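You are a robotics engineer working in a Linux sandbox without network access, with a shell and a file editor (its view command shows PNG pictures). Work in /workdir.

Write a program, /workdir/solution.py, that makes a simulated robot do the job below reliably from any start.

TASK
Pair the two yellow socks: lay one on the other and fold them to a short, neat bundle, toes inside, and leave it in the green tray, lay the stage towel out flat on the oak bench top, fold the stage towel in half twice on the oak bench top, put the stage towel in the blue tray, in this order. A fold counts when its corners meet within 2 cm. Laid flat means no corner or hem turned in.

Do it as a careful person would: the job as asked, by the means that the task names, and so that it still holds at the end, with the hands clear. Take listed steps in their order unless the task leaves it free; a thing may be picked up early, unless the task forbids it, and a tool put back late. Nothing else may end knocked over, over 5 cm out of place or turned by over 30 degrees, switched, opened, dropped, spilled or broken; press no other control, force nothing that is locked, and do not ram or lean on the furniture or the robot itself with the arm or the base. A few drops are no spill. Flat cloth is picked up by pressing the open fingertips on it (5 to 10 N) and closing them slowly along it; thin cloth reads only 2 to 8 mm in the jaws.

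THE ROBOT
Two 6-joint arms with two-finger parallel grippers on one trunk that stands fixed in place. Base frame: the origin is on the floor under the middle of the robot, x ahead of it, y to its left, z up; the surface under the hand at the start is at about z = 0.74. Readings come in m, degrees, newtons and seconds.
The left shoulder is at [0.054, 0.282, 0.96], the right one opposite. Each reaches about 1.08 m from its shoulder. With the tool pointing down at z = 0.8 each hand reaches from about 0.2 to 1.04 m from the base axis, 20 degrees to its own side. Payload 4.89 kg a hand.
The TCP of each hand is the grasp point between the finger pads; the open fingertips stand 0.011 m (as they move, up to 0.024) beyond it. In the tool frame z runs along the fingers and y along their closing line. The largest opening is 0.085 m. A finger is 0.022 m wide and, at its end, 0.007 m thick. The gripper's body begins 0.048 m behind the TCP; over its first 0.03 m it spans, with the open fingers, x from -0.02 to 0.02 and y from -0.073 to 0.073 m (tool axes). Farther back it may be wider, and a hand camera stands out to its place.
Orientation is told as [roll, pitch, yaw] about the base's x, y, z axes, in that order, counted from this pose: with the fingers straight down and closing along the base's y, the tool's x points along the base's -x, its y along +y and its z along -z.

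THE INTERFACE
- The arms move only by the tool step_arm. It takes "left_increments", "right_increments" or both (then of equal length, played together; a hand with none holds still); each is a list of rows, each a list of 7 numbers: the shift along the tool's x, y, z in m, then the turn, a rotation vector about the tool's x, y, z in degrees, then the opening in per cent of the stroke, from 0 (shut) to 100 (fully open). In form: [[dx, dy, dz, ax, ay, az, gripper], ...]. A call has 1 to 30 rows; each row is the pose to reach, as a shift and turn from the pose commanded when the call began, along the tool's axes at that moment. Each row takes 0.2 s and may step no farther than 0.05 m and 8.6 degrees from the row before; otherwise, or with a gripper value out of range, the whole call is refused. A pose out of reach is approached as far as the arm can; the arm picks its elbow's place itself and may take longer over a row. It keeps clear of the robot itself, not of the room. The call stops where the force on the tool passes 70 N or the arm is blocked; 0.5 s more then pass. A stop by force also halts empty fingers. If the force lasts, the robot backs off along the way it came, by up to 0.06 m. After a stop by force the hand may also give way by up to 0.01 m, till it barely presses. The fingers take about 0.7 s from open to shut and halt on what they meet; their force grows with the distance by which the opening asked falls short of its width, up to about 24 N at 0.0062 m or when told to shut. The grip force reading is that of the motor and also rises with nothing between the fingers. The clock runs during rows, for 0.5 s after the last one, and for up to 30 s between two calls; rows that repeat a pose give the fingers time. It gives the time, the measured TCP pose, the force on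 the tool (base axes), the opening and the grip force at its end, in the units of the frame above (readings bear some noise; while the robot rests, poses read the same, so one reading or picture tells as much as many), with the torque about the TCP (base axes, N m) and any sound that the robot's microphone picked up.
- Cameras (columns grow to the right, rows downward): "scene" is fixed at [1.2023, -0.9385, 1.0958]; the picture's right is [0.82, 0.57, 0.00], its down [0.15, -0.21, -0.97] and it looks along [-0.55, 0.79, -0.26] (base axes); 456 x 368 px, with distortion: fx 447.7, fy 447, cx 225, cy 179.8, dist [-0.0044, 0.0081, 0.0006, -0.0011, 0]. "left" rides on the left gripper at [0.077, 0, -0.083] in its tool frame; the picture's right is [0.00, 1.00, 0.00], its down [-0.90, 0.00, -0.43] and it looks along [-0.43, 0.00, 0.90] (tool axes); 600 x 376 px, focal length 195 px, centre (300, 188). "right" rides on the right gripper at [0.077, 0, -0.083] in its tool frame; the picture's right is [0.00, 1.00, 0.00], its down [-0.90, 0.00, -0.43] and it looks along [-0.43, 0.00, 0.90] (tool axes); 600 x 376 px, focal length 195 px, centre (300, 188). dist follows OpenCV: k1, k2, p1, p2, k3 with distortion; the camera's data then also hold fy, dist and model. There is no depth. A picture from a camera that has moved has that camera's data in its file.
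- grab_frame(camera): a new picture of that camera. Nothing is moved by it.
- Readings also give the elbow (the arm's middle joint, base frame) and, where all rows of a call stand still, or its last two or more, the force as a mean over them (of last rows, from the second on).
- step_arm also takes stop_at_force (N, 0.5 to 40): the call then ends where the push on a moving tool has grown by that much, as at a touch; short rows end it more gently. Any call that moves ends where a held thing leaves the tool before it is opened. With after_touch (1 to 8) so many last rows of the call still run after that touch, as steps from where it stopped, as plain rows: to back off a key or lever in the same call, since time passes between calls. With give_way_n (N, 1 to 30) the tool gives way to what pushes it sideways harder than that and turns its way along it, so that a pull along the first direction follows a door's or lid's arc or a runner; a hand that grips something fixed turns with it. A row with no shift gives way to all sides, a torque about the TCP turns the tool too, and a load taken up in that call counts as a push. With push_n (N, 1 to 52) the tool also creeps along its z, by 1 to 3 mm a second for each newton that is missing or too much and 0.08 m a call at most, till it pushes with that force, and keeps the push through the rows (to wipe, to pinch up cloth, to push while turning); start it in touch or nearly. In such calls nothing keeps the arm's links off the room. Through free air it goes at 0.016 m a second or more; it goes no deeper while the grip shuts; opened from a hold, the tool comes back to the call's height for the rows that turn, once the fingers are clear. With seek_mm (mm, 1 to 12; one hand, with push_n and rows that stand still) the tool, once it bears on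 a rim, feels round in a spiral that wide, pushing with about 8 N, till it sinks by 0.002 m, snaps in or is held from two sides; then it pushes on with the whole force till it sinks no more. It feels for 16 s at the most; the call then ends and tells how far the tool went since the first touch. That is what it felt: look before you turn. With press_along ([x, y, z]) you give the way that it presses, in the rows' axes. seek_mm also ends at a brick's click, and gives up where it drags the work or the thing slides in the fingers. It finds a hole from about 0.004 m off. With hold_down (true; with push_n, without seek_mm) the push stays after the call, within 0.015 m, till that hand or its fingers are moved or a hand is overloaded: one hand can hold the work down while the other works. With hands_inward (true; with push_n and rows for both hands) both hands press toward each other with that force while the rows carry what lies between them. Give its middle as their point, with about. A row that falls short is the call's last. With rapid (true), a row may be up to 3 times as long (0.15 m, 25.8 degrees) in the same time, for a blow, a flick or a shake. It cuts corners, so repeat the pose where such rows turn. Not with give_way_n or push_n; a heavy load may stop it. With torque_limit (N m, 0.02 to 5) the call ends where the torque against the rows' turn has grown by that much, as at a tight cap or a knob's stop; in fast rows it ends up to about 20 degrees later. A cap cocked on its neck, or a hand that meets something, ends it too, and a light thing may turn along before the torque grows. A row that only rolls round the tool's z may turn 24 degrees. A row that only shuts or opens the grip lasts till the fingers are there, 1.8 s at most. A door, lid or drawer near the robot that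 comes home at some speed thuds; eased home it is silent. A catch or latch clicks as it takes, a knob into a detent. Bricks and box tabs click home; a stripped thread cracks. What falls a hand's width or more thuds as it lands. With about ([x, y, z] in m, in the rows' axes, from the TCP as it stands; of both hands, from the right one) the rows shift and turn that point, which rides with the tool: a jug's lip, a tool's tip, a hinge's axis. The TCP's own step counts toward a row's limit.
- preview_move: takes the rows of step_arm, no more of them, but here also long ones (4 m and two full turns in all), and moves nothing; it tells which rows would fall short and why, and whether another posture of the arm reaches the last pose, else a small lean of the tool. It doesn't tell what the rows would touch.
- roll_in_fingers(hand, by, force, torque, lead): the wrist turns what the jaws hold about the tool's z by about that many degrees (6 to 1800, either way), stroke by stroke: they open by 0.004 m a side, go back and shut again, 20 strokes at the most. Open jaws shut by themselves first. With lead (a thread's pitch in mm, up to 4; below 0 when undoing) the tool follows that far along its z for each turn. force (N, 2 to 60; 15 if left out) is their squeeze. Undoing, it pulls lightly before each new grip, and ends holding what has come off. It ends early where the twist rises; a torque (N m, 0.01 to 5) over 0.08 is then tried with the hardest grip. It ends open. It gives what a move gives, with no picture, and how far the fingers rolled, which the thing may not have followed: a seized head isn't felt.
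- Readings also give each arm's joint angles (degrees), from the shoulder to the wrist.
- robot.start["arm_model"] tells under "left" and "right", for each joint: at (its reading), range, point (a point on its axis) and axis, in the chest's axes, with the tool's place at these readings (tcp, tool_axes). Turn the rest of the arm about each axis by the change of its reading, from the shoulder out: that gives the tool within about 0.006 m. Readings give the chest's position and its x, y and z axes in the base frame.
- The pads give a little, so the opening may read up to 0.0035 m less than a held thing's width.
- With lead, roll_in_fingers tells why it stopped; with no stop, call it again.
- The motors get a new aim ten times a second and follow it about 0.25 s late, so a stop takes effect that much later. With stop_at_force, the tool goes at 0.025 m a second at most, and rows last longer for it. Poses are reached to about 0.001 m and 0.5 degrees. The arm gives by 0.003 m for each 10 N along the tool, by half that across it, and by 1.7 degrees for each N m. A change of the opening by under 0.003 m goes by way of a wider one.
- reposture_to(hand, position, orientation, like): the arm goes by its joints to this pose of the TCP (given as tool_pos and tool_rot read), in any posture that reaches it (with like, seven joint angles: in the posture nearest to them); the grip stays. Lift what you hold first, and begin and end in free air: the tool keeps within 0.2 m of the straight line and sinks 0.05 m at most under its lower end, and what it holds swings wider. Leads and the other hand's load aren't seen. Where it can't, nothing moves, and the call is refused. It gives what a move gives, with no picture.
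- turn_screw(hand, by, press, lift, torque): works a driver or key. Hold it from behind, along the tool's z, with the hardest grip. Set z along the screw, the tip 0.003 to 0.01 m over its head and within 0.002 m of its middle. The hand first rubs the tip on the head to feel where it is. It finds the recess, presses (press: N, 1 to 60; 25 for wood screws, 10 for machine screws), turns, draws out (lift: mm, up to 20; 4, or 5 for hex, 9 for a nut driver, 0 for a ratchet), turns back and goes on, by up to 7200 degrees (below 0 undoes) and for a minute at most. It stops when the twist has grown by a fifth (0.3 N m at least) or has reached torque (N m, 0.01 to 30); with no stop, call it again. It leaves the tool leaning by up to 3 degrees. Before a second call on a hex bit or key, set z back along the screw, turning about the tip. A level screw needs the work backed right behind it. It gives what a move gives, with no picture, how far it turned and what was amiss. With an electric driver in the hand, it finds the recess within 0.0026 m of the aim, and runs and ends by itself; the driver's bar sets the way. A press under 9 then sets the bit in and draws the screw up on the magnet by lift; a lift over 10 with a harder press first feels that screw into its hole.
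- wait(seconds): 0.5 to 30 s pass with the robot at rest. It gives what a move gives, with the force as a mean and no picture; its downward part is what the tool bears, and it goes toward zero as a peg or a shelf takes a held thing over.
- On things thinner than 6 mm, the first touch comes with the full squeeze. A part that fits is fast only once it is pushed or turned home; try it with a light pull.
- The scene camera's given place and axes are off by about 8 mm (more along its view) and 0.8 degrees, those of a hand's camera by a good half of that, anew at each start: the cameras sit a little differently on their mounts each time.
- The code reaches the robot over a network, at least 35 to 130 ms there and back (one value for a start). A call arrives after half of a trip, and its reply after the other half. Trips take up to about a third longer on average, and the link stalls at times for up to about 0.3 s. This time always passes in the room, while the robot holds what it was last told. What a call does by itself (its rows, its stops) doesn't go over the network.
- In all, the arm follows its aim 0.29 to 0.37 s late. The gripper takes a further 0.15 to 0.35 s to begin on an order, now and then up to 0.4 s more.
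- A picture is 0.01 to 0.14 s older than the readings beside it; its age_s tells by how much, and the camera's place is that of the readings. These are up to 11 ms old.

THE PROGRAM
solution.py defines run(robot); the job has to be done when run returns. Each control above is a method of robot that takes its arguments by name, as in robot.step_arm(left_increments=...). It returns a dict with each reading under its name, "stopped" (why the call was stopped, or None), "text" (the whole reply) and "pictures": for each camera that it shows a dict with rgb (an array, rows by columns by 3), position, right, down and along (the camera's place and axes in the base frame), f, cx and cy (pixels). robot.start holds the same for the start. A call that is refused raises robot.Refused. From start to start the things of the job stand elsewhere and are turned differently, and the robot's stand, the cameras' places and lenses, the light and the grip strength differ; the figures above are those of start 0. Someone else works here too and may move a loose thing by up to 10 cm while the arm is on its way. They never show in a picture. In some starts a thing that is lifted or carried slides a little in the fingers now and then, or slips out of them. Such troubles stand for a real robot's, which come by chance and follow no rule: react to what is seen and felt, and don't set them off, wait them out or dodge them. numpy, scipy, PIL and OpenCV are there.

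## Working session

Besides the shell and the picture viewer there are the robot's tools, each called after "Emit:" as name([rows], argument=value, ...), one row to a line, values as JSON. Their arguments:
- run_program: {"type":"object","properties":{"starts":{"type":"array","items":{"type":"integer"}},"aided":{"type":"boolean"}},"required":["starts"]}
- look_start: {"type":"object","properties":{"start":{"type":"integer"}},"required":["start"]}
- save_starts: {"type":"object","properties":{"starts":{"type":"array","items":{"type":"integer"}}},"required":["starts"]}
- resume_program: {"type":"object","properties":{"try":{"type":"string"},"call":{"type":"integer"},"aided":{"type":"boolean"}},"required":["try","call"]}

Start 0 reads:
t: 0.0
left_tool_pos: [0.5916, 0.2635, 1.0414]
left_tool_rot: [0.0, 0.0, 0.0]
left_wrist_force: [0.4, 0.1, 0.1]
left_ft_torque: [0.03, 0.01, 0.04]
left_finger_gap: 0.0851
left_grip_force: 0.0
left_joint angles: [2.4, 7.8, 0.0, 96.6, 104.4, 90.0, 2.4]
left_elbow: [0.1176, 0.4097, 1.384]
right_tool_pos: [0.5304, -0.1811, 1.0916]
right_tool_rot: [0.0, 0.0, 0.0]
right_wrist_force: [0.4, 0.2, -0.1]
right_ft_torque: [-0.01, -0.03, -0.04]
right_finger_gap: 0.0851
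right_grip_force: 0.0
right_joint angles: [12.2, 2.9, 0.0, 94.5, 97.4, 90.0, 12.2]
right_elbow: [0.0802, -0.4096, 1.3843]
chest position: [0.0001, 0.0, 0.9601]
chest axes: [[1.0, 0.0, 0.0], [0.0, 1.0, 0.0], [0.0, 0.0, 1.0]]
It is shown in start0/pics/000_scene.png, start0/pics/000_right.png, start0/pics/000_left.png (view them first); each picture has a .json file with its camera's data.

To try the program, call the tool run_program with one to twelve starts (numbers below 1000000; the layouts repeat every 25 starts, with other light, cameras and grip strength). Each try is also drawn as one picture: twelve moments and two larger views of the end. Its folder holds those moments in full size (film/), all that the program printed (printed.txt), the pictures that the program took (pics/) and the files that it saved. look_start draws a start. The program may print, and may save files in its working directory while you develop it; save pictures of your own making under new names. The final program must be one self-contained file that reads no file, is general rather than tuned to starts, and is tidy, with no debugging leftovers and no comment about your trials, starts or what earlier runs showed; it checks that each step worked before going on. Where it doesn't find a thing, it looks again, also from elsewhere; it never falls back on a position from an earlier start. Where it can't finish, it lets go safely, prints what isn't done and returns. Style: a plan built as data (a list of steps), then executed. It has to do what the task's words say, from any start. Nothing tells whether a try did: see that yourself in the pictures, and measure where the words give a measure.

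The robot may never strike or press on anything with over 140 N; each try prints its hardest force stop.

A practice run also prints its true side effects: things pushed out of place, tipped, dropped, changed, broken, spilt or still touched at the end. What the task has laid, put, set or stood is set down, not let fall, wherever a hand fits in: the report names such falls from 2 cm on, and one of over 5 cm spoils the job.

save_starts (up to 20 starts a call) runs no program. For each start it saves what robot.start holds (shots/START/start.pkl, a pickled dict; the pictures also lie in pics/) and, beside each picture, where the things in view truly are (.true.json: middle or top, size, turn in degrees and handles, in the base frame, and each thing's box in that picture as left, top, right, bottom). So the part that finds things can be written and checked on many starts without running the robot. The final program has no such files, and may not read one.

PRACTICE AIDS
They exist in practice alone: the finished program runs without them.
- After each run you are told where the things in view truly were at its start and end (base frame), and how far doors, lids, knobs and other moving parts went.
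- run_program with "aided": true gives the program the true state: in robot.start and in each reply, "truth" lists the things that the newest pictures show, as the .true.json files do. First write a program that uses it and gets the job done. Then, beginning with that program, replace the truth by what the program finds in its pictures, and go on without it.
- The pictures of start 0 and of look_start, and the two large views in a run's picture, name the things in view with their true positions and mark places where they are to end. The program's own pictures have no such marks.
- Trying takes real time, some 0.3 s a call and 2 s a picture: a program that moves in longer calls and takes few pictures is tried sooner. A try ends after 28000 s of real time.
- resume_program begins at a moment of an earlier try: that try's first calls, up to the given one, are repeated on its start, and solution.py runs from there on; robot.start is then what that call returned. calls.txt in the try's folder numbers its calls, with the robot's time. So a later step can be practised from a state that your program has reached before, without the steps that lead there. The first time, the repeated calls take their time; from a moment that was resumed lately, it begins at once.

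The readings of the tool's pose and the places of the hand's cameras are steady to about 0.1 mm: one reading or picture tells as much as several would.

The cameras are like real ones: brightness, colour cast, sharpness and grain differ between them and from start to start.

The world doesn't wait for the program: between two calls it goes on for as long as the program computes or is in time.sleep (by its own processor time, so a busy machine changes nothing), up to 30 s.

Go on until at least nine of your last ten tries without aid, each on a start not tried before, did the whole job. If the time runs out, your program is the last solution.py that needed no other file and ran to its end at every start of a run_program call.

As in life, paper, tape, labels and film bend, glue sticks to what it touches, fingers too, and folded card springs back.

```bash
cd /workdir; ls -laR . | head -50; nproc; free -g; python3 -V; python3 -c "import cv2, numpy, scipy; print(cv2.__version__, numpy.__version__, scipy.__version__)"; cat start0/pics/*.json
```

```text
.:
total 16
drwxr-xr-x  4 agent agent 4096 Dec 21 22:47 .
drwxr-xr-x 22 root  root  4096 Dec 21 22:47 ..
drwxr-xr-x  2 agent agent 4096 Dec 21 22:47 pics
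drwxr-xr-x  3 agent agent 4096 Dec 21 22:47 start0

./pics:
total 8
drwxr-xr-x 2 agent agent 4096 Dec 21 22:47 .
drwxr-xr-x 4 agent agent 4096 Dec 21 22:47 ..

./start0:
total 12
drwxr-xr-x 3 agent agent 4096 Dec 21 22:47 .
drwxr-xr-x 4 agent agent 4096 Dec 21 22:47 ..
drwxr-xr-x 2 agent agent 4096 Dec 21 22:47 pics

./start0/pics:
total 760
drwxr-xr-x 2 agent agent   4096 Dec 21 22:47 .
drwxr-xr-x 3 agent agent   4096 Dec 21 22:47 ..
-rw-r--r-- 1 agent agent    196 Jan  1  1970 000_left.json
-rw-r--r-- 1 agent agent 262064 Jan  1  1970 000_left.png
-rw-r--r-- 1 agent agent    193 Jan  1  1970 000_right.json
-rw-r--r-- 1 agent agent 275247 Jan  1  1970 000_right.png
-rw-r--r-- 1 agent agent    277 Jan  1  1970 000_scene.json
-rw-r--r-- 1 agent agent 215986 Jan  1  1970 000_scene.png
2
               total        used        free      shared  buff/cache   available
Mem:               3           0           3           0           0           3
Swap:              0           0           0
Python 3.13.15
4.12.0 2.3.5 1.16.1
{"position": [0.5147, 0.2638, 1.1242], "right": [0.0006, 1.0, 0.0002], "down": [0.9035, -0.0005, 0.4286], "along": [0.4286, -0.0001, -0.9035], "f": 195.0, "cx": 300.0, "cy": 188.0, "age_s": 0.121}{"position": [0.4528, -0.1808, 1.1744], "right": [0.0007, 1.0, 0.0004], "down": [0.9035, -0.0009, 0.4284], "along": [0.4284, 0.0, -0.9035], "f": 195.0, "cx": 300.0, "cy": 188.0, "age_s": 0.119}{"position": [1.2023, -0.9385, 1.0958], "right": [0.8186, 0.5743, 0.0], "down": [0.1497, -0.2134, -0.9654], "along": [-0.5545, 0.7903, -0.2607], "f": 447.7, "cx": 225.0, "cy": 179.8, "fy": 447.0, "dist": [-0.0044, 0.0081, 0.0006, -0.0011, 0], "model": "radial", "age_s": 0.128}
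```

View /workdir/start0/pics/000_scene.png

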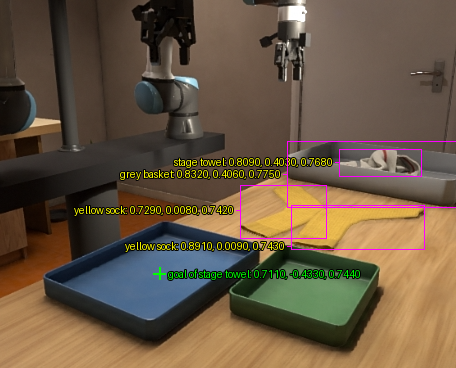

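View /workdir/start0/pics/000_right.png

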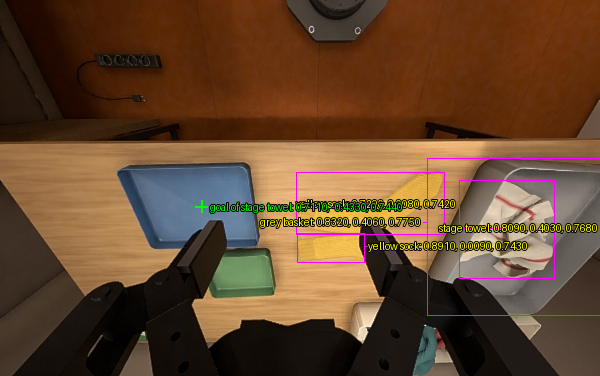

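View /workdir/start0/pics/000_left.png

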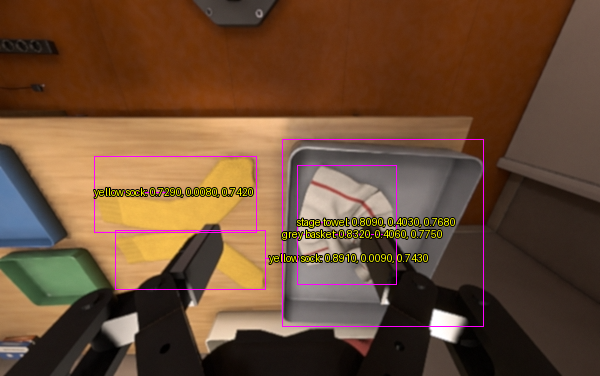

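Emit:
save_starts(starts=[0,1,2,3,4,5,6,7,8,9,10,11,12,13,14,15,16,17,18,19])

```text
shots/0: start.pkl, pics/000_scene.true.json, pics/000_right.true.json, pics/000_left.true.json
shots/1: start.pkl, pics/000_scene.true.json, pics/000_right.true.json, pics/000_left.true.json
shots/2: start.pkl, pics/000_scene.true.json, pics/000_right.true.json, pics/000_left.true.json
shots/3: start.pkl, pics/000_scene.true.json, pics/000_right.true.json, pics/000_left.true.json
shots/4: start.pkl, pics/000_scene.true.json, pics/000_right.true.json, pics/000_left.true.json
shots/5: start.pkl, pics/000_scene.true.json, pics/000_right.true.json, pics/000_left.true.json
shots/6: start.pkl, pics/000_scene.true.json, pics/000_right.true.json, pics/000_left.true.json
shots/7: start.pkl, pics/000_scene.true.json, pics/000_right.true.json, pics/000_left.true.json
shots/8: start.pkl, pics/000_scene.true.json, pics/000_right.true.json, pics/000_left.true.json
shots/9: start.pkl, pics/000_scene.true.json, pics/000_right.true.json, pics/000_left.true.json
shots/10: start.pkl, pics/000_scene.true.json, pics/000_right.true.json, pics/000_left.true.json
shots/11: start.pkl, pics/000_scene.true.json, pics/000_right.true.json, pics/000_left.true.json
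shots/12: start.pkl, pics/000_scene.true.json, pics/000_right.true.json, pics/000_left.true.json
shots/13: start.pkl, pics/000_scene.true.json, pics/000_right.true.json, pics/000_left.true.json
shots/14: start.pkl, pics/000_scene.true.json, pics/000_right.true.json, pics/000_left.true.json
shots/15: start.pkl, pics/000_scene.true.json, pics/000_right.true.json, pics/000_left.true.json
shots/16: start.pkl, pics/000_scene.true.json, pics/000_right.true.json, pics/000_left.true.json
shots/17: start.pkl, pics/000_scene.true.json, pics/000_right.true.json, pics/000_left.true.json
shots/18: start.pkl, pics/000_scene.true.json, pics/000_right.true.json, pics/000_left.true.json
shots/19: start.pkl, pics/000_scene.true.json, pics/000_right.true.json, pics/000_left.true.json
```

Emit:
look_start(start=1)

```text
t: 0.0
left_tool_pos: [0.5284, 0.1869, 1.022]
left_tool_rot: [0.0, 0.0, 0.0]
left_wrist_force: [-1.1, 0.0, 0.3]
left_ft_torque: [0.03, 0.04, -0.02]
left_finger_gap: 0.0854
left_grip_force: 0.1
left_joint angles: [11.6, 4.4, 0.0, 103.4, 107.8, 90.0, 11.6]
left_elbow: [0.0933, 0.405, 1.3844]
right_tool_pos: [0.5861, -0.1958, 1.093]
right_tool_rot: [0.0, 0.0, 0.0]
right_wrist_force: [0.3, 1.1, 0.7]
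right_ft_torque: [-0.03, 0.0, -0.01]
right_finger_gap: 0.085
right_grip_force: 0.1
right_joint angles: [9.5, 9.0, 0.0, 87.5, 96.6, 90.0, 9.6]
right_elbow: [0.1242, -0.4025, 1.3811]
chest position: [0.0001, 0.0, 0.9599]
chest axes: [[1.0, -0.0004, 0.0], [0.0004, 1.0, 0.0], [0.0, 0.0, 1.0]]
pictures: runs/002_start1/pics/000_scene.png, runs/002_start1/pics/000_right.png, runs/002_start1/pics/000_left.png
```

```bash
cd /workdir; ls shots/0 shots/0/pics; cat shots/0/pics/*.true.json; python3 -c "
import pickle
d=pickle.load(open('shots/0/start.pkl','rb'))
for k,v in d.items():
    if k=='pictures':
        for c,p in v.items(): print(c,{a:(b.shape if hasattr(b,'shape') and a=='rgb' else b) for a,b in p.items()})
    else: print(k,v)
"
```

```text
shots/0:
pics
start.pkl

shots/0/pics:
000_left.json
000_left.png
000_left.true.json
000_right.json
000_right.png
000_right.true.json
000_scene.json
000_scene.png
000_scene.true.json
{"time_s": 0.0, "things": [{"name": "green tray inside", "top": [0.943, -0.358, 0.744], "size": [0.19, 0.16], "yaw": -87.0}, {"name": "yellow sock", "centre": [0.729, 0.008, 0.742], "corners": [[0.7, -0.171, 0.745], [0.78, -0.187, 0.742], [0.685, 0.176, 0.745], [0.624, 0.166, 0.745]], "top_z": 0.749, "box": [94, 156, 256, 232]}, {"name": "yellow sock", "centre": [0.891, 0.009, 0.743], "corners": [[0.909, -0.172, 0.745], [1.006, 0.159, 0.746], [0.946, 0.174, 0.742], [0.828, -0.183, 0.742]], "top_z": 0.75, "box": [115, 230, 265, 289]}, {"name": "stage towel", "centre": [0.809, 0.403, 0.768], "corners": [[0.916, 0.29, 0.747], [0.929, 0.445, 0.772], [0.731, 0.472, 0.75], [0.64, 0.314, 0.754]], "top_z": 0.826, "box": [297, 165, 396, 284]}, {"name": "oak bench top", "top": [0.949, -0.15, 0.74], "size": [1.49, 0.789], "yaw": -90.0}, {"name": "blue tray inside",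 "top": [0.711, -0.433, 0.744], "size": [0.28, 0.22], "yaw": -89.0}, {"name": "grey basket", "centre": [0.832, 0.406, 0.775], "size": [0.34, 0.47, 0.07], "yaw": -94.0, "tilt": 0, "foot_top_z": [0.74, 0.81], "box": [282, 139, 483, 326]}]}{"time_s": 0.0, "things": [{"name": "green tray inside", "top": [0.943, -0.358, 0.744], "size": [0.19, 0.16], "yaw": -87.0}, {"name": "yellow sock", "centre": [0.729, 0.008, 0.742], "corners": [[0.7, -0.171, 0.745], [0.78, -0.187, 0.742], [0.685, 0.176, 0.745], [0.624, 0.166, 0.745]], "top_z": 0.749, "box": [296, 172, 444, 234]}, {"name": "yellow sock", "centre": [0.891, 0.009, 0.743], "corners": [[0.909, -0.172, 0.745], [1.006, 0.159, 0.746], [0.946, 0.174, 0.742], [0.828, -0.183, 0.742]], "top_z": 0.75, "box": [297, 233, 364, 262]}, {"name": "stage towel", "centre": [0.809, 0.403, 0.768], "corners": [[0.916, 0.29, 0.747], [0.929, 0.445, 0.772], [0.731, 0.472, 0.75], [0.64, 0.314, 0.754]], "top_z": 0.826, "box": [459, 180, 554, 278]}, {"name": "oak bench top", "top": [0.949, -0.15, 0.74], "size": [1.49, 0.789], "yaw": -90.0}, {"name": "blue tray inside", "top": [0.711, -0.433, 0.744], "size": [0.28, 0.22], "yaw": -89.0}, {"name": "grey basket", "centre": [0.832, 0.406, 0.775], "size": [0.34, 0.47, 0.07], "yaw": -94.0, "tilt": 0, "foot_top_z": [0.74, 0.81], "box": [427, 158, 600, 315]}]}{"time_s": 0.0, "things": [{"name": "green tray inside", "top": [0.943, -0.358, 0.744], "size": [0.19, 0.16], "yaw": -87.0}, {"name": "yellow sock", "centre": [0.729, 0.008, 0.742], "corners": [[0.7, -0.171, 0.745], [0.78, -0.187, 0.742], [0.685, 0.176, 0.745], [0.624, 0.166, 0.745]], "top_z": 0.749, "box": [240, 185, 326, 238]}, {"name": "yellow sock", "centre": [0.891, 0.009, 0.743], "corners": [[0.909, -0.172, 0.745], [1.006, 0.159, 0.746], [0.946, 0.174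, 0.742], [0.828, -0.183, 0.742]], "top_z": 0.75, "box": [291, 205, 424, 249]}, {"name": "stage towel", "centre": [0.809, 0.403, 0.768], "corners": [[0.916, 0.29, 0.747], [0.929, 0.445, 0.772], [0.731, 0.472, 0.75], [0.64, 0.314, 0.754]], "top_z": 0.826, "box": [339, 149, 421, 176]}, {"name": "oak bench top", "top": [0.949, -0.15, 0.74], "size": [1.49, 0.789], "yaw": -90.0}, {"name": "blue tray inside", "top": [0.711, -0.433, 0.744], "size": [0.28, 0.22], "yaw": -89.0}, {"name": "grey basket", "centre": [0.832, 0.406, 0.775], "size": [0.34, 0.47, 0.07], "yaw": -94.0, "tilt": 0, "foot_top_z": [0.74, 0.81], "box": [287, 141, 457, 207]}]}stopped None
text t: 0.0
left_tool_pos: [0.5916, 0.2635, 1.0414]
left_tool_rot: [0.0, 0.0, 0.0]
left_wrist_force: [0.4, 0.1, 0.1]
left_ft_torque: [0.03, 0.01, 0.04]
left_finger_gap: 0.0851
left_grip_force: 0.0
left_joint angles: [2.4, 7.8, 0.0, 96.6, 104.4, 90.0, 2.4]
left_elbow: [0.1176, 0.4097, 1.384]
right_tool_pos: [0.5304, -0.1811, 1.0916]
right_tool_rot: [0.0, 0.0, 0.0]
right_wrist_force: [0.4, 0.2, -0.1]
right_ft_torque: [-0.01, -0.03, -0.04]
right_finger_gap: 0.0851
right_grip_force: 0.0
right_joint angles: [12.2, 2.9, 0.0, 94.5, 97.4, 90.0, 12.2]
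right_elbow: [0.0802, -0.4096, 1.3843]
chest position: [0.0001, 0.0, 0.9601]
chest axes: [[1.0, 0.0, 0.0], [0.0, 1.0, 0.0], [0.0, 0.0, 1.0]]
t 0.0
left_tool_pos [0.5916, 0.2635, 1.0414]
left_tool_rot [0.0, 0.0, 0.0]
left_wrist_force [0.4, 0.1, 0.1]
left_ft_torque [0.03, 0.01, 0.04]
left_finger_gap 0.0851
left_grip_force 0.0
left_joint angles [2.4, 7.8, 0.0, 96.6, 104.4, 90.0, 2.4]
left_elbow [0.1176, 0.4097, 1.384]
right_tool_pos [0.5304, -0.1811, 1.0916]
right_tool_rot [0.0, 0.0, 0.0]
right_wrist_force [0.4, 0.2, -0.1]
right_ft_torque [-0.01, -0.03, -0.04]
right_finger_gap 0.0851
right_grip_force 0.0
right_joint angles [12.2, 2.9, 0.0, 94.5, 97.4, 90.0, 12.2]
right_elbow [0.0802, -0.4096, 1.3843]
chest position [0.0001, 0.0, 0.9601]
chest axes [[1.0, 0.0, 0.0], [0.0, 1.0, 0.0], [0.0, 0.0, 1.0]]
scene {'position': array([ 1.2023, -0.9385,  1.0958]), 'right': array([0.8186, 0.5743, 0.    ]), 'down': array([ 0.1497, -0.2134, -0.9654]), 'along': array([-0.5545,  0.7903, -0.2607]), 'f': 447.7, 'cx': 225.0, 'cy': 179.8, 'fy': 447.0, 'dist': array([-0.0044,  0.0081,  0.0006, -0.0011,  0.    ]), 'model': 'radial', 'age_s': 0.128, 'rgb': (368, 456, 3)}
right {'position': array([ 0.4528, -0.1808,  1.1744]), 'right': array([7.e-04, 1.e+00, 4.e-04]), 'down': array([ 9.035e-01, -9.000e-04,  4.284e-01]), 'along': array([ 0.4284,  0.    , -0.9035]), 'f': 195.0, 'cx': 300.0, 'cy': 188.0, 'age_s': 0.119, 'rgb': (376, 600, 3)}
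left {'position': array([0.5147, 0.2638, 1.1242]), 'right': array([6.e-04, 1.e+00, 2.e-04]), 'down': array([ 9.035e-01, -5.000e-04,  4.286e-01]), 'along': array([ 4.286e-01, -1.000e-04, -9.035e-01]), 'f': 195.0, 'cx': 300.0, 'cy': 188.0, 'age_s': 0.121, 'rgb': (376, 600, 3)}
arm_model {'left': {'at': [2.39, 7.82, 0.0, 96.57, 104.41, 89.98, 2.41], 'range': [[-170.0, 170.0], [-95.0, 112.0], [0.0, 0.0], [2.0, 164.0], [-66.0, 273.0], [-170.0, 170.0], [-175.0, 175.0]], 'point': [[0.06, 0.42, 0.0], [0.0542, 0.2821, 0.0], [0.0542, 0.2821, 0.0], [0.1175, 0.4106, 0.421], [0.4969, 0.3947, 0.3236], [0.4916, 0.2679, 0.3236], [0.5915, 0.2636, 0.2236]], 'axis': [[0.0, 0.0, -1.0], [0.0417, 0.9991, 0.0], [0.0, 0.0, 0.0], [0.0417, 0.9991, 0.0], [-0.0417, -0.9991, 0.0], [0.9991, -0.0417, 0.0002], [-0.0002, 0.0003, 1.0]], 'slides': [False, False, False, False, False, False, False], 'tcp': [0.5915, 0.2636, 0.0815], 'tool_axes': [[-1.0, -0.0002, -0.0002], [-0.0002, 1.0, -0.0003], [0.0002, -0.0003, -1.0]]}, 'right': {'at': [12.2, 2.91, 0.0, 94.53, 97.44, 89.99, 12.2], 'range': [[-170.0, 170.0], [-95.0, 112.0], [0.0, 0.0], [2.0, 164.0], [-66.0, 273.0], [-170.0, 170.0], [-175.0, 175.0]], 'point': [[0.06, -0.42, 0.0], [0.0309, -0.2851, 0.0], [0.0309, -0.2851, 0.0], [0.0796, -0.4086, 0.4245], [0.4595, -0.3265, 0.3737], [0.4327, -0.2024, 0.3737], [0.5304, -0.1812, 0.2737]], 'axis': [[0.0, 0.0, 1.0], [-0.2112, 0.9774, 0.0], [0.0, 0.0, 0.0], [-0.2112, 0.9774, 0.0], [0.2112, -0.9774, 0.0], [-0.9774, -0.2112, 0.0001], [-0.0001, 0.0001, -1.0]], 'slides': [False, False, False, False, False, False, False], 'tcp': [0.5304, -0.1812, 0.1316], 'tool_axes': [[-1.0, 0.0, 0.0001], [0.0, 1.0, 0.0001], [-0.0001, 0.0001, -1.0]]}}
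```

Emit:
save_starts(starts=[20,21,22,23,24])

```text
shots/20: start.pkl, pics/000_scene.true.json, pics/000_right.true.json, pics/000_left.true.json
shots/21: start.pkl, pics/000_scene.true.json, pics/000_right.true.json, pics/000_left.true.json
shots/22: start.pkl, pics/000_scene.true.json, pics/000_right.true.json, pics/000_left.true.json
shots/23: start.pkl, pics/000_scene.true.json, pics/000_right.true.json, pics/000_left.true.json
shots/24: start.pkl, pics/000_scene.true.json, pics/000_right.true.json, pics/000_left.true.json
```

```bash
cd /workdir; mkdir -p dev view; cat > dev/common.py <<'E'
import pickle, json, numpy as np, cv2, glob
def load(s):
    d=pickle.load(open(f'/workdir/shots/{s}/start.pkl','rb'))
    T={}
    for c in ['scene','left','right']:
        for t in json.load(open(f'/workdir/shots/{s}/pics/000_{c}.true.json'))['things']:
            n=t['name']; t=dict(t); t.pop('box',None)
            if t not in T.setdefault(n,[]): T[n].append(t)
    return d,T
def pics(d):
    return d['pictures'] if 'pictures' in d else {c:d[c] for c in ['scene','left','right']}
def proj(p,P):
    q=P-p['position']; z=q@p['along']
    return np.stack([p['cx']+p['f']*(q@p['right'])/z,p['cy']+p.get('fy',p['f'])*(q@p['down'])/z],-1)
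def ortho(p,z=0.74,x=(0.4,1.4),y=(-1.0,0.9),res=0.002):
    X,Y=np.meshgrid(np.arange(x[1],x[0],-res),np.arange(y[1],y[0],-res),indexing='ij')
    uv=proj(p,np.stack([X,Y,X*0+z],-1)).astype(np.float32)
    return cv2.remap(p['rgb'],uv[...,0],uv[...,1],cv2.INTER_LINEAR)
E
cat > dev/a.py <<'E'
from common import *
for s in range(25):
    d,T=load(s)
    print('==',s,d['left_tool_pos'],d['right_tool_pos'])
    for n,l in T.items():
        for t in l: print('  ',{k:v for k,v in t.items()})
for g in range(5):
    rows=[]
    for s in range(g*5,g*5+5):
        d,T=load(s);P=pics(d)
        rows.append(np.hstack([cv2.resize(P['scene']['rgb'],(466,376)),P['right']['rgb'],P['left']['rgb']]))
    cv2.imwrite(f'/workdir/view/starts{g}.png',np.vstack(rows)[...,::-1])
E
cd dev; python3 a.py | head -150
```

```text
== 0 [0.5916, 0.2635, 1.0414] [0.5304, -0.1811, 1.0916]
   {'name': 'green tray inside', 'top': [0.943, -0.358, 0.744], 'size': [0.19, 0.16], 'yaw': -87.0}
   {'name': 'yellow sock', 'centre': [0.729, 0.008, 0.742], 'corners': [[0.7, -0.171, 0.745], [0.78, -0.187, 0.742], [0.685, 0.176, 0.745], [0.624, 0.166, 0.745]], 'top_z': 0.749}
   {'name': 'yellow sock', 'centre': [0.891, 0.009, 0.743], 'corners': [[0.909, -0.172, 0.745], [1.006, 0.159, 0.746], [0.946, 0.174, 0.742], [0.828, -0.183, 0.742]], 'top_z': 0.75}
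   {'name': 'stage towel', 'centre': [0.809, 0.403, 0.768], 'corners': [[0.916, 0.29, 0.747], [0.929, 0.445, 0.772], [0.731, 0.472, 0.75], [0.64, 0.314, 0.754]], 'top_z': 0.826}
   {'name': 'oak bench top', 'top': [0.949, -0.15, 0.74], 'size': [1.49, 0.789], 'yaw': -90.0}
   {'name': 'blue tray inside', 'top': [0.711, -0.433, 0.744], 'size': [0.28, 0.22], 'yaw': -89.0}
   {'name': 'grey basket', 'centre': [0.832, 0.406, 0.775], 'size': [0.34, 0.47, 0.07], 'yaw': -94.0, 'tilt': 0, 'foot_top_z': [0.74, 0.81]}
== 1 [0.5284, 0.1869, 1.022] [0.5861, -0.1958, 1.093]
   {'name': 'green tray inside', 'top': [0.935, -0.426, 0.744], 'size': [0.19, 0.16], 'yaw': -93.0}
   {'name': 'yellow sock', 'centre': [0.891, -0.058, 0.742], 'corners': [[0.948, -0.222, 0.745], [1.008, -0.208, 0.744], [0.907, 0.123, 0.745], [0.827, 0.133, 0.742]], 'top_z': 0.749}
   {'name': 'yellow sock', 'centre': [0.68, -0.083, 0.743], 'corners': [[0.71, -0.253, 0.743], [0.771, -0.248, 0.746], [0.723, 0.094, 0.745], [0.646, 0.116, 0.742]], 'top_z': 0.75}
   {'name': 'stage towel', 'centre': [0.809, 0.352, 0.768], 'corners': [[0.916, 0.242, 0.747], [0.938, 0.386, 0.783], [0.73, 0.42, 0.749], [0.648, 0.253, 0.754]], 'top_z': 0.826}
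   {'name': 'oak bench top', 'top': [0.949, -0.2, 0.74], 'size': [1.49, 0.789], 'yaw': -90.0}
   {'name': 'blue tray inside', 'top': [0.697, -0.424, 0.744], 'size': [0.28, 0.22], 'yaw': -94.0}
   {'name': 'blue tray', 'centre': [0.697, -0.424, 0.757], 'size': [0.29, 0.23, 0.035], 'yaw': -94.0, 'tilt': 0, 'foot_top_z': [0.74, 0.775]}
   {'name': 'grey basket', 'centre': [0.841, 0.331, 0.775], 'size': [0.34, 0.47, 0.07], 'yaw': -88.0, 'tilt': 0, 'foot_top_z': [0.74, 0.81]}
== 2 [0.692, 0.2884, 1.051] [0.6253, -0.337, 1.0811]
   {'name': 'green tray inside', 'top': [0.927, -0.47, 0.744], 'size': [0.19, 0.16], 'yaw': -90.0}
   {'name': 'yellow sock', 'centre': [0.729, -0.099, 0.742], 'corners': [[0.691, -0.268, 0.745], [0.773, 0.098, 0.742], [0.694, 0.079, 0.745], [0.63, -0.26, 0.744]], 'top_z': 0.749}
   {'name': 'yellow sock', 'centre': [0.89, -0.144, 0.743], 'corners': [[0.91, -0.316, 0.743], [0.971, -0.314, 0.746], [0.943, 0.03, 0.745], [0.866, 0.057, 0.742]], 'top_z': 0.75}
   {'name': 'stage towel', 'centre': [0.809, 0.303, 0.767], 'corners': [[0.92, 0.193, 0.747], [0.937, 0.339, 0.784], [0.73, 0.371, 0.751], [0.64, 0.215, 0.753]], 'top_z': 0.826}
   {'name': 'oak bench top', 'top': [0.949, -0.25, 0.74], 'size': [1.49, 0.789], 'yaw': -90.0}
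   {'name': 'blue tray inside', 'top': [0.696, -0.503, 0.744], 'size': [0.28, 0.22], 'yaw': -87.0}
   {'name': 'grey basket', 'centre': [0.836, 0.304, 0.775], 'size': [0.34, 0.47, 0.07], 'yaw': -84.0, 'tilt': 0, 'foot_top_z': [0.74, 0.81]}
   {'name': 'blue tray', 'centre': [0.696, -0.503, 0.757], 'size': [0.29, 0.23, 0.035], 'yaw': -87.0, 'tilt': 0, 'foot_top_z': [0.74, 0.775]}
== 3 [0.6706, 0.3137, 1.0401] [0.5349, -0.1678, 1.012]
   {'name': 'green tray inside', 'top': [0.941, -0.369, 0.744], 'size': [0.19, 0.16], 'yaw': -85.0}
   {'name': 'yellow sock', 'centre': [0.891, -0.034, 0.742], 'corners': [[0.948, -0.198, 0.745], [1.008, -0.184, 0.745], [0.907, 0.147, 0.746], [0.827, 0.157, 0.742]], 'top_z': 0.75}
   {'name': 'yellow sock', 'centre': [0.73, -0.007, 0.743], 'corners': [[0.685, -0.173, 0.742], [0.779, 0.188, 0.742], [0.7, 0.171, 0.746], [0.625, -0.163, 0.746]], 'top_z': 0.751}
   {'name': 'stage towel', 'centre': [0.809, 0.402, 0.768], 'corners': [[0.918, 0.292, 0.749], [0.928, 0.447, 0.772], [0.729, 0.469, 0.751], [0.642, 0.312, 0.754]], 'top_z': 0.826}
   {'name': 'oak bench top', 'top': [0.949, -0.15, 0.74], 'size': [1.49, 0.789], 'yaw': -90.0}
   {'name': 'blue tray inside', 'top': [0.692, -0.44, 0.744], 'size': [0.28, 0.22], 'yaw': -93.0}
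   {'name': 'grey basket', 'centre': [0.842, 0.384, 0.775], 'size': [0.34, 0.47, 0.07], 'yaw': -90.0, 'tilt': 0, 'foot_top_z': [0.74, 0.81]}
   {'name': 'blue tray', 'centre': [0.692, -0.44, 0.757], 'size': [0.29, 0.23, 0.035], 'yaw': -93.0, 'tilt': 0, 'foot_top_z': [0.74, 0.775]}
== 4 [0.6631, 0.331, 1.0622] [0.5392, -0.1538, 1.0118]
   {'name': 'green tray inside', 'top': [0.924, -0.422, 0.744], 'size': [0.19, 0.16], 'yaw': -91.0}
   {'name': 'yellow sock', 'centre': [0.729, -0.055, 0.742], 'corners': [[0.713, -0.236, 0.746], [0.794, -0.246, 0.742], [0.672, 0.109, 0.745], [0.612, 0.095, 0.745]], 'top_z': 0.749}
   {'name': 'yellow sock', 'centre': [0.891, -0.069, 0.743], 'corners': [[0.915, -0.249, 0.745], [0.999, 0.086, 0.746], [0.94, 0.098, 0.742], [0.835, -0.263, 0.742]], 'top_z': 0.751}
   {'name': 'stage towel', 'centre': [0.808, 0.353, 0.767], 'corners': [[0.916, 0.244, 0.748], [0.929, 0.396, 0.772], [0.729, 0.421, 0.75], [0.641, 0.26, 0.754]], 'top_z': 0.826}
   {'name': 'oak bench top', 'top': [0.949, -0.2, 0.74], 'size': [1.49, 0.789], 'yaw': -90.0}
   {'name': 'blue tray inside', 'top': [0.701, -0.424, 0.744], 'size': [0.28, 0.22], 'yaw': -88.0}
   {'name': 'grey basket', 'centre': [0.848, 0.371, 0.775], 'size': [0.34, 0.47, 0.07], 'yaw': -91.0, 'tilt': 0, 'foot_top_z': [0.74, 0.81]}
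   {'name': 'blue tray', 'centre': [0.701, -0.424, 0.757], 'size': [0.29, 0.23, 0.035], 'yaw': -88.0, 'tilt': 0, 'foot_top_z': [0.74, 0.775]}
== 5 [0.5337, 0.3055, 1.0988] [0.6249, -0.3038, 1.0502]
   {'name': 'green tray inside', 'top': [0.94, -0.429, 0.744], 'size': [0.19, 0.16], 'yaw': -82.0}
   {'name': 'yellow sock', 'centre': [0.681, -0.034, 0.742], 'corners': [[0.713, -0.213, 0.745], [0.783, 0.126, 0.744], [0.722, 0.135, 0.745], [0.634, -0.23, 0.742]], 'top_z': 0.749}
   {'name': 'yellow sock', 'centre': [0.939, -0.092, 0.743], 'corners': [[0.911, -0.272, 0.746], [0.99, -0.288, 0.742], [0.894, 0.075, 0.743], [0.834, 0.065, 0.746]], 'top_z': 0.75}
   {'name': 'stage towel', 'centre': [0.808, 0.352, 0.767], 'corners': [[0.916, 0.237, 0.747], [0.929, 0.397, 0.772], [0.728, 0.42, 0.75], [0.637, 0.266, 0.754]], 'top_z': 0.826}
   {'name': 'oak bench top', 'top': [0.949, -0.2, 0.74], 'size': [1.49, 0.789], 'yaw': -90.0}
   {'name': 'blue tray inside', 'top': [0.693, -0.477, 0.744], 'size': [0.28, 0.22], 'yaw': -86.0}
   {'name': 'blue tray', 'centre': [0.693, -0.477, 0.757], 'size': [0.29, 0.23, 0.035], 'yaw': -86.0, 'tilt': 0, 'foot_top_z': [0.74, 0.775]}
== 6 [0.6116, 0.3083, 1.1033] [0.6483, -0.2724, 1.0802]
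   {'name': 'green tray inside', 'top': [0.928, -0.433, 0.744], 'size': [0.19, 0.16], 'yaw': -80.0}
   {'name': 'yellow sock', 'centre': [0.68, -0.08, 0.742], 'corners': [[0.715, -0.258, 0.745], [0.781, 0.081, 0.745], [0.719, 0.089, 0.745], [0.636, -0.277, 0.742]], 'top_z': 0.749}
   {'name': 'yellow sock', 'centre': [0.939, -0.068, 0.742], 'corners': [[0.894, -0.244, 0.745], [0.972, -0.267, 0.742], [0.914, 0.103, 0.742], [0.853, 0.101, 0.746]], 'top_z': 0.751}
   {'name': 'stage towel', 'centre': [0.809, 0.352, 0.768], 'corners': [[0.916, 0.242, 0.747], [0.928, 0.398, 0.772], [0.729, 0.418, 0.75], [0.643, 0.258, 0.754]], 'top_z': 0.826}
   {'name': 'oak bench top', 'top': [0.949, -0.2, 0.74], 'size': [1.49, 0.789], 'yaw': -90.0}
   {'name': 'blue tray inside', 'top': [0.686, -0.483, 0.744], 'size': [0.28, 0.22], 'yaw': -91.0}
   {'name': 'blue tray', 'centre': [0.686, -0.483, 0.757], 'size': [0.29, 0.23, 0.035], 'yaw': -91.0, 'tilt': 0, 'foot_top_z': [0.74, 0.775]}
   {'name': 'grey basket', 'centre': [0.815, 0.314, 0.775], 'size': [0.34, 0.47, 0.07], 'yaw': -86.0, 'tilt': 0, 'foot_top_z': [0.74, 0.81]}
== 7 [0.6088, 0.1348, 1.0764] [0.5555, -0.3792, 1.0204]
   {'name': 'green tray inside', 'top': [0.933, -0.516, 0.744], 'size': [0.19, 0.16], 'yaw': -91.0}
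   {'name': 'yellow sock', 'centre': [0.68, -0.148, 0.742], 'corners': [[0.739, -0.319, 0.745], [0.756, 0.026, 0.745], [0.695, 0.025, 0.745], [0.664, -0.349, 0.742]], 'top_z': 0.749}
   {'name': 'yellow sock', 'centre': [0.94, -0.188, 0.743], 'corners': [[0.881, -0.359, 0.746], [0.956, -0.389, 0.742], [0.926, -0.015, 0.743], [0.866, -0.015, 0.747]], 'top_z': 0.752}
   {'name': 'stage towel', 'centre': [0.809, 0.252, 0.767], 'corners': [[0.918, 0.145, 0.747], [0.928, 0.297, 0.772], [0.729, 0.319, 0.75], [0.639, 0.161, 0.754]], 'top_z': 0.827}
   {'name': 'oak bench top', 'top': [0.949, -0.3, 0.74], 'size': [1.49, 0.789], 'yaw': -90.0}
   {'name': 'blue tray inside', 'top': [0.696, -0.544, 0.744], 'size': [0.28, 0.22], 'yaw': -85.0}
   {'name': 'blue tray', 'centre': [0.696, -0.544, 0.757], 'size': [0.29, 0.23, 0.035], 'yaw': -85.0, 'tilt': 0, 'foot_top_z': [0.74, 0.775]}
   {'name': 'grey basket', 'centre': [0.822, 0.222, 0.775], 'size': [0.34, 0.47, 0.07], 'yaw': -90.0, 'tilt': 0, 'foot_top_z': [0.74, 0.81]}
== 8 [0.512, 0.3536, 1.0918] [0.5521, -0.096, 1.0222]
   {'name': 'green tray inside', 'top': [0.934, -0.298, 0.744], 'size': [0.19, 0.16], 'yaw': -93.0}
   {'name': 'yellow sock', 'centre': [0.73, 0.052, 0.742], 'corners': [[0.717, -0.121, 0.745], [0.745, 0.253, 0.742], [0.67, 0.223, 0.745], [0.655, -0.122, 0.745]], 'top_z': 0.749}
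   {'name': 'yellow sock', 'centre': [0.94, 0.028, 0.743], 'corners': [[0.907, -0.142, 0.742], [0.977, 0.227, 0.742], [0.899, 0.205, 0.746], [0.846, -0.136, 0.746]], 'top_z': 0.75}
   {'name': 'stage towel', 'centre': [0.808, 0.453, 0.767], 'corners': [[0.916, 0.346, 0.748], [0.937, 0.487, 0.784], [0.729, 0.52, 0.75], [0.643, 0.361, 0.754]], 'top_z': 0.827}
   {'name': 'oak bench top', 'top': [0.949, -0.1, 0.74], 'size': [1.49, 0.789], 'yaw': -90.0}
   {'name': 'blue tray inside', 'top': [0.692, -0.326, 0.744], 'size': [0.28, 0.22], 'yaw': -90.0}
   {'name': 'blue tray', 'centre': [0.692, -0.326, 0.757], 'size': [0.29, 0.23, 0.035], 'yaw': -90.0, 'tilt': 0, 'foot_top_z': [0.74, 0.775]}
== 9 [0.5893, 0.2133, 1.0477] [0.7121, -0.3367, 1.0223]
   {'name': 'green tray inside', 'top': [0.929, -0.488, 0.744], 'size': [0.19, 0.16], 'yaw': -89.0}
   {'name': 'yellow sock', 'centre': [0.681, -0.118, 0.742], 'corners': [[0.738, -0.282, 0.745], [0.798, -0.267, 0.745], [0.697, 0.063, 0.745], [0.617, 0.074, 0.742]], 'top_z': 0.749}
   {'name': 'yellow sock', 'centre': [0.891, -0.104, 0.743], 'corners': [[0.933, -0.272, 0.742], [0.994, -0.262, 0.746], [0.921, 0.075, 0.746], [0.842, 0.092, 0.742]], 'top_z': 0.75}
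   {'name': 'stage towel', 'centre': [0.809, 0.302, 0.768], 'corners': [[0.917, 0.193, 0.747], [0.928, 0.348, 0.772], [0.728, 0.369, 0.75], [0.643, 0.21, 0.754]], 'top_z': 0.827}
   {'name': 'oak bench top', 'top': [0.949, -0.25, 0.74], 'size': [1.49, 0.789], 'yaw': -90.0}
   {'name': 'blue tray inside', 'top': [0.7, -0.472, 0.744], 'size': [0.28, 0.22], 'yaw': -92.0}
   {'name': 'blue tray', 'centre': [0.7, -0.472, 0.757], 'size': [0.29, 0.23, 0.035], 'yaw': -92.0, 'tilt': 0, 'foot_top_z': [0.74, 0.775]}
   {'name': 'grey basket', 'centre': [0.81, 0.305, 0.775], 'size': [0.34, 0.47, 0.07], 'yaw': -92.0, 'tilt': 0, 'foot_top_z': [0.74, 0.81]}
   {'name': 'green tray', 'centre': [0.929, -0.488, 0.757], 'size': [0.2, 0.17, 0.035], 'yaw': -89.0, 'tilt': 0, 'foot_top_z': [0.74, 0.775]}
== 10 [0.6702, 0.3329, 1.0905] [0.6637, -0.1963, 1.0462]
   {'name': 'green tray inside', 'top': [0.94, -0.424, 0.744], 'size': [0.19, 0.16], 'yaw': -83.0}
   {'name': 'yellow sock', 'centre': [0.891, -0.067, 0.742], 'corners': [[0.92, -0.246, 0.745], [0.995, 0.091, 0.744], [0.934, 0.1, 0.745], [0.841, -0.263, 0.742]], 'top_z': 0.749}
   {'name': 'yellow sock', 'centre': [0.73, -0.039, 0.743], 'corners': [[0.681, -0.214, 0.745], [0.758, -0.239, 0.742], [0.704, 0.132, 0.744], [0.644, 0.129, 0.746]], 'top_z': 0.75}
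   {'name': 'stage towel', 'centre': [0.809, 0.353, 0.767], 'corners': [[0.917, 0.245, 0.747], [0.937, 0.388, 0.784], [0.729, 0.421, 0.75], [0.641, 0.26, 0.754]], 'top_z': 0.826}
   {'name': 'oak bench top', 'top': [0.949, -0.2, 0.74], 'size': [1.49, 0.789], 'yaw': -90.0}
   {'name': 'blue tray inside', 'top': [0.702, -0.476, 0.744], 'size': [0.28, 0.22], 'yaw': -94.0}
   {'name': 'grey basket', 'centre': [0.81, 0.343, 0.775], 'size': [0.34, 0.47, 0.07], 'yaw': -87.0, 'tilt': 0, 'foot_top_z': [0.74, 0.81]}
   {'name': 'blue tray', 'centre': [0.702, -0.476, 0.757], 'size': [0.29, 0.23, 0.035], 'yaw': -94.0, 'tilt': 0, 'foot_top_z': [0.74, 0.775]}
== 11 [0.6156, 0.2042, 1.0982] [0.5001, -0.2533, 1.1001]
   {'name': 'green tray inside', 'top': [0.928, -0.416, 0.744], 'size': [0.19, 0.16], 'yaw': -95.0}
   {'name': 'yellow sock', 'centre': [0.89, -0.068, 0.742], 'corners': [[0.945, -0.241, 0.745], [0.97, 0.104, 0.745], [0.909, 0.104, 0.745], [0.869, -0.269, 0.742]], 'top_z': 0.749}
   {'name': 'yellow sock', 'centre': [0.681, -0.061, 0.743], 'corners': [[0.708, -0.241, 0.746], [0.787, 0.095, 0.746], [0.726, 0.106, 0.743], [0.629, -0.256, 0.742]], 'top_z': 0.75}
   {'name': 'stage towel', 'centre': [0.809, 0.352, 0.768], 'corners': [[0.915, 0.241, 0.747], [0.929, 0.397, 0.772], [0.73, 0.421, 0.751], [0.643, 0.259, 0.754]], 'top_z': 0.826}
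   {'name': 'oak bench top', 'top': [0.949, -0.2, 0.74], 'size': [1.49, 0.789], 'yaw': -90.0}
   {'name': 'blue tray inside', 'top': [0.691, -0.509, 0.744], 'size': [0.28, 0.22], 'yaw': -91.0}
   {'name': 'grey basket', 'centre': [0.833, 0.34, 0.775], 'size': [0.34, 0.47, 0.07], 'yaw': -89.0, 'tilt': 0, 'foot_top_z': [0.74, 0.81]}
== 12 [0.5048, 0.2439, 1.0471] [0.5669, -0.2797, 1.1118]
   {'name': 'green tray inside', 'top': [0.935, -0.39, 0.744], 'size': [0.19, 0.16], 'yaw': -93.0}
   {'name': 'yellow sock', 'centre': [0.729, -0.053, 0.742], 'corners': [[0.7, -0.232, 0.745], [0.779, -0.248, 0.742], [0.685, 0.115, 0.745], [0.624, 0.105, 0.745]], 'top_z': 0.749}
   {'name': 'yellow sock', 'centre': [0.891, -0.062, 0.743], 'corners': [[0.913, -0.243, 0.745], [1.002, 0.091, 0.746], [0.942, 0.103, 0.743], [0.833, -0.256, 0.742]], 'top_z': 0.751}
   {'name': 'stage towel', 'centre': [0.809, 0.352, 0.768], 'corners': [[0.912, 0.237, 0.749], [0.929, 0.395, 0.772], [0.73, 0.42, 0.751], [0.645, 0.26, 0.754]], 'top_z': 0.827}
   {'name': 'oak bench top', 'top': [0.949, -0.2, 0.74], 'size': [1.49, 0.789], 'yaw': -90.0}
   {'name': 'blue tray inside', 'top': [0.693, -0.428, 0.744], 'size': [0.28, 0.22], 'yaw': -90.0}
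   {'name': 'blue tray', 'centre': [0.693, -0.428, 0.757], 'size': [0.29, 0.23, 0.035], 'yaw': -90.0, 'tilt': 0, 'foot_top_z': [0.74, 0.775]}
== 13 [0.6394, 0.4842, 1.0616] [0.5481, -0.1165, 1.0586]
   {'name': 'green tray inside', 'top': [0.93, -0.31, 0.744], 'size': [0.19, 0.16], 'yaw': -83.0}
   {'name': 'yellow sock', 'centre': [0.89, 0.051, 0.742], 'corners': [[0.929, -0.118, 0.745], [0.99, -0.111, 0.745], [0.926, 0.229, 0.745], [0.847, 0.248, 0.742]], 'top_z': 0.749}
   {'name': 'yellow sock', 'centre': [0.73, 0.018, 0.743], 'corners': [[0.694, -0.152, 0.742], [0.771, 0.215, 0.742], [0.693, 0.195, 0.745], [0.633, -0.145, 0.746]], 'top_z': 0.751}
   {'name': 'stage towel', 'centre': [0.809, 0.452, 0.768], 'corners': [[0.913, 0.337, 0.75], [0.929, 0.497, 0.771], [0.73, 0.52, 0.751], [0.643, 0.362, 0.754]], 'top_z': 0.826}
   {'name': 'oak bench top', 'top': [0.949, -0.1, 0.74], 'size': [1.49, 0.789], 'yaw': -90.0}
   {'name': 'blue tray inside', 'top': [0.7, -0.359, 0.744], 'size': [0.28, 0.22], 'yaw': -90.0}
   {'name': 'grey basket', 'centre': [0.855, 0.46, 0.775], 'size': [0.34, 0.47, 0.07], 'yaw': -90.0, 'tilt': 0, 'foot_top_z': [0.74, 0.81]}
   {'name': 'blue tray', 'centre': [0.7, -0.359, 0.757], 'size': [0.29, 0.23, 0.035], 'yaw': -90.0, 'tilt': 0, 'foot_top_z': [0.74, 0.775]}
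== 14 [0.5902, 0.3214, 1.1068] [0.6772, -0.2225, 1.0183]
   {'name': 'green tray inside', 'top': [0.93, -0.43, 0.744], 'size': [0.19, 0.16], 'yaw': -90.0}
   {'name': 'yellow sock', 'centre': [0.68, -0.059, 0.742], 'corners': [[0.712, -0.23, 0.745], [0.773, -0.224, 0.745], [0.723, 0.118, 0.745], [0.645, 0.14, 0.742]], 'top_z': 0.749}
   {'name': 'yellow sock', 'centre': [0.939, -0.054, 0.743], 'corners': [[0.884, -0.218, 0.742], [1.003, 0.138, 0.742], [0.922, 0.127, 0.745], [0.825, -0.204, 0.747]], 'top_z': 0.751}
   {'name': 'stage towel', 'centre': [0.808, 0.352, 0.767], 'corners': [[0.916, 0.243, 0.747], [0.937, 0.389, 0.784], [0.729, 0.419, 0.75], [0.642, 0.257, 0.754]], 'top_z': 0.827}
   {'name': 'oak bench top', 'top': [0.949, -0.2, 0.74], 'size': [1.49, 0.789], 'yaw': -90.0}
   {'name': 'blue tray inside', 'top': [0.709, -0.482, 0.744], 'size': [0.28, 0.22], 'yaw': -91.0}
   {'name': 'blue tray', 'centre': [0.709, -0.482, 0.757], 'size': [0.29, 0.23, 0.035], 'yaw': -91.0, 'tilt': 0, 'foot_top_z': [0.74, 0.775]}
   {'name': 'green tray', 'centre': [0.93, -0.43, 0.757], 'size': [0.2, 0.17, 0.035], 'yaw': -90.0, 'tilt': 0, 'foot_top_z': [0.74, 0.775]}
   {'name': 'grey basket', 'centre': [0.839, 0.334, 0.775], 'size': [0.34, 0.47, 0.07], 'yaw': -95.0, 'tilt': 0, 'foot_top_z': [0.74, 0.81]}
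== 15 [0.6591, 0.2049, 1.0401] [0.6005, -0.3541, 1.0582]
   {'name': 'green tray inside', 'top': [0.937, -0.519, 0.744], 'size': [0.19, 0.16], 'yaw': -98.0}
   {'name': 'yellow sock', 'centre': [0.729, -0.159, 0.742], 'corners': [[0.703, -0.339, 0.745], [0.783, -0.353, 0.742], [0.682, 0.008, 0.745], [0.621, -0.003, 0.744]], 'top_z': 0.749}
   {'name': 'yellow sock', 'centre': [0.94, -0.173, 0.743], 'corners': [[0.899, -0.35, 0.746], [0.977, -0.371, 0.742], [0.907, -0.003, 0.743], [0.846, -0.009, 0.746]], 'top_z': 0.75}
   {'name': 'stage towel', 'centre': [0.809, 0.252, 0.767], 'corners': [[0.918, 0.144, 0.747], [0.928, 0.297, 0.772], [0.727, 0.32, 0.75], [0.641, 0.16, 0.754]], 'top_z': 0.828}
   {'name': 'oak bench top', 'top': [0.949, -0.3, 0.74], 'size': [1.49, 0.789], 'yaw': -90.0}
   {'name': 'blue tray inside', 'top': [0.701, -0.606, 0.744], 'size': [0.28, 0.22], 'yaw': -87.0}
   {'name': 'grey basket', 'centre': [0.829, 0.238, 0.775], 'size': [0.34, 0.47, 0.07], 'yaw': -97.0, 'tilt': 0, 'foot_top_z': [0.74, 0.81]}
   {'name': 'blue tray', 'centre': [0.701, -0.606, 0.757], 'size': [0.29, 0.23, 0.035], 'yaw': -87.0, 'tilt': 0, 'foot_top_z': [0.74, 0.775]}
== 16 [0.5697, 0.2195, 1.0188] [0.5997, -0.3135, 1.1076]
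   {'name': 'green tray inside', 'top': [0.93, -0.512, 0.744], 'size': [0.19, 0.16], 'yaw': -92.0}
   {'name': 'yellow sock', 'centre': [0.68, -0.193, 0.742], 'corners': [[0.716, -0.371, 0.745], [0.78, -0.031, 0.745], [0.719, -0.023, 0.745], [0.637, -0.39, 0.742]], 'top_z': 0.749}
   {'name': 'yellow sock', 'centre': [0.891, -0.151, 0.743], 'corners': [[0.919, -0.33, 0.746], [0.995, 0.006, 0.746], [0.935, 0.017, 0.743], [0.84, -0.346, 0.742]], 'top_z': 0.75}
   {'name': 'stage towel', 'centre': [0.809, 0.252, 0.768], 'corners': [[0.917, 0.141, 0.747], [0.929, 0.297, 0.772], [0.729, 0.32, 0.749], [0.64, 0.163, 0.754]], 'top_z': 0.827}
   {'name': 'oak bench top', 'top': [0.949, -0.3, 0.74], 'size': [1.49, 0.789], 'yaw': -90.0}
   {'name': 'blue tray inside', 'top': [0.696, -0.563, 0.744], 'size': [0.28, 0.22], 'yaw': -85.0}
   {'name': 'grey basket', 'centre': [0.828, 0.259, 0.775], 'size': [0.34, 0.47, 0.07], 'yaw': -88.0, 'tilt': 0, 'foot_top_z': [0.74, 0.81]}
   {'name': 'blue tray', 'centre': [0.696, -0.563, 0.757], 'size': [0.29, 0.23, 0.035], 'yaw': -85.0, 'tilt': 0, 'foot_top_z': [0.74, 0.775]}Exception ignored on flushing sys.stdout:
BrokenPipeError: [Errno 32] Broken pipe
```

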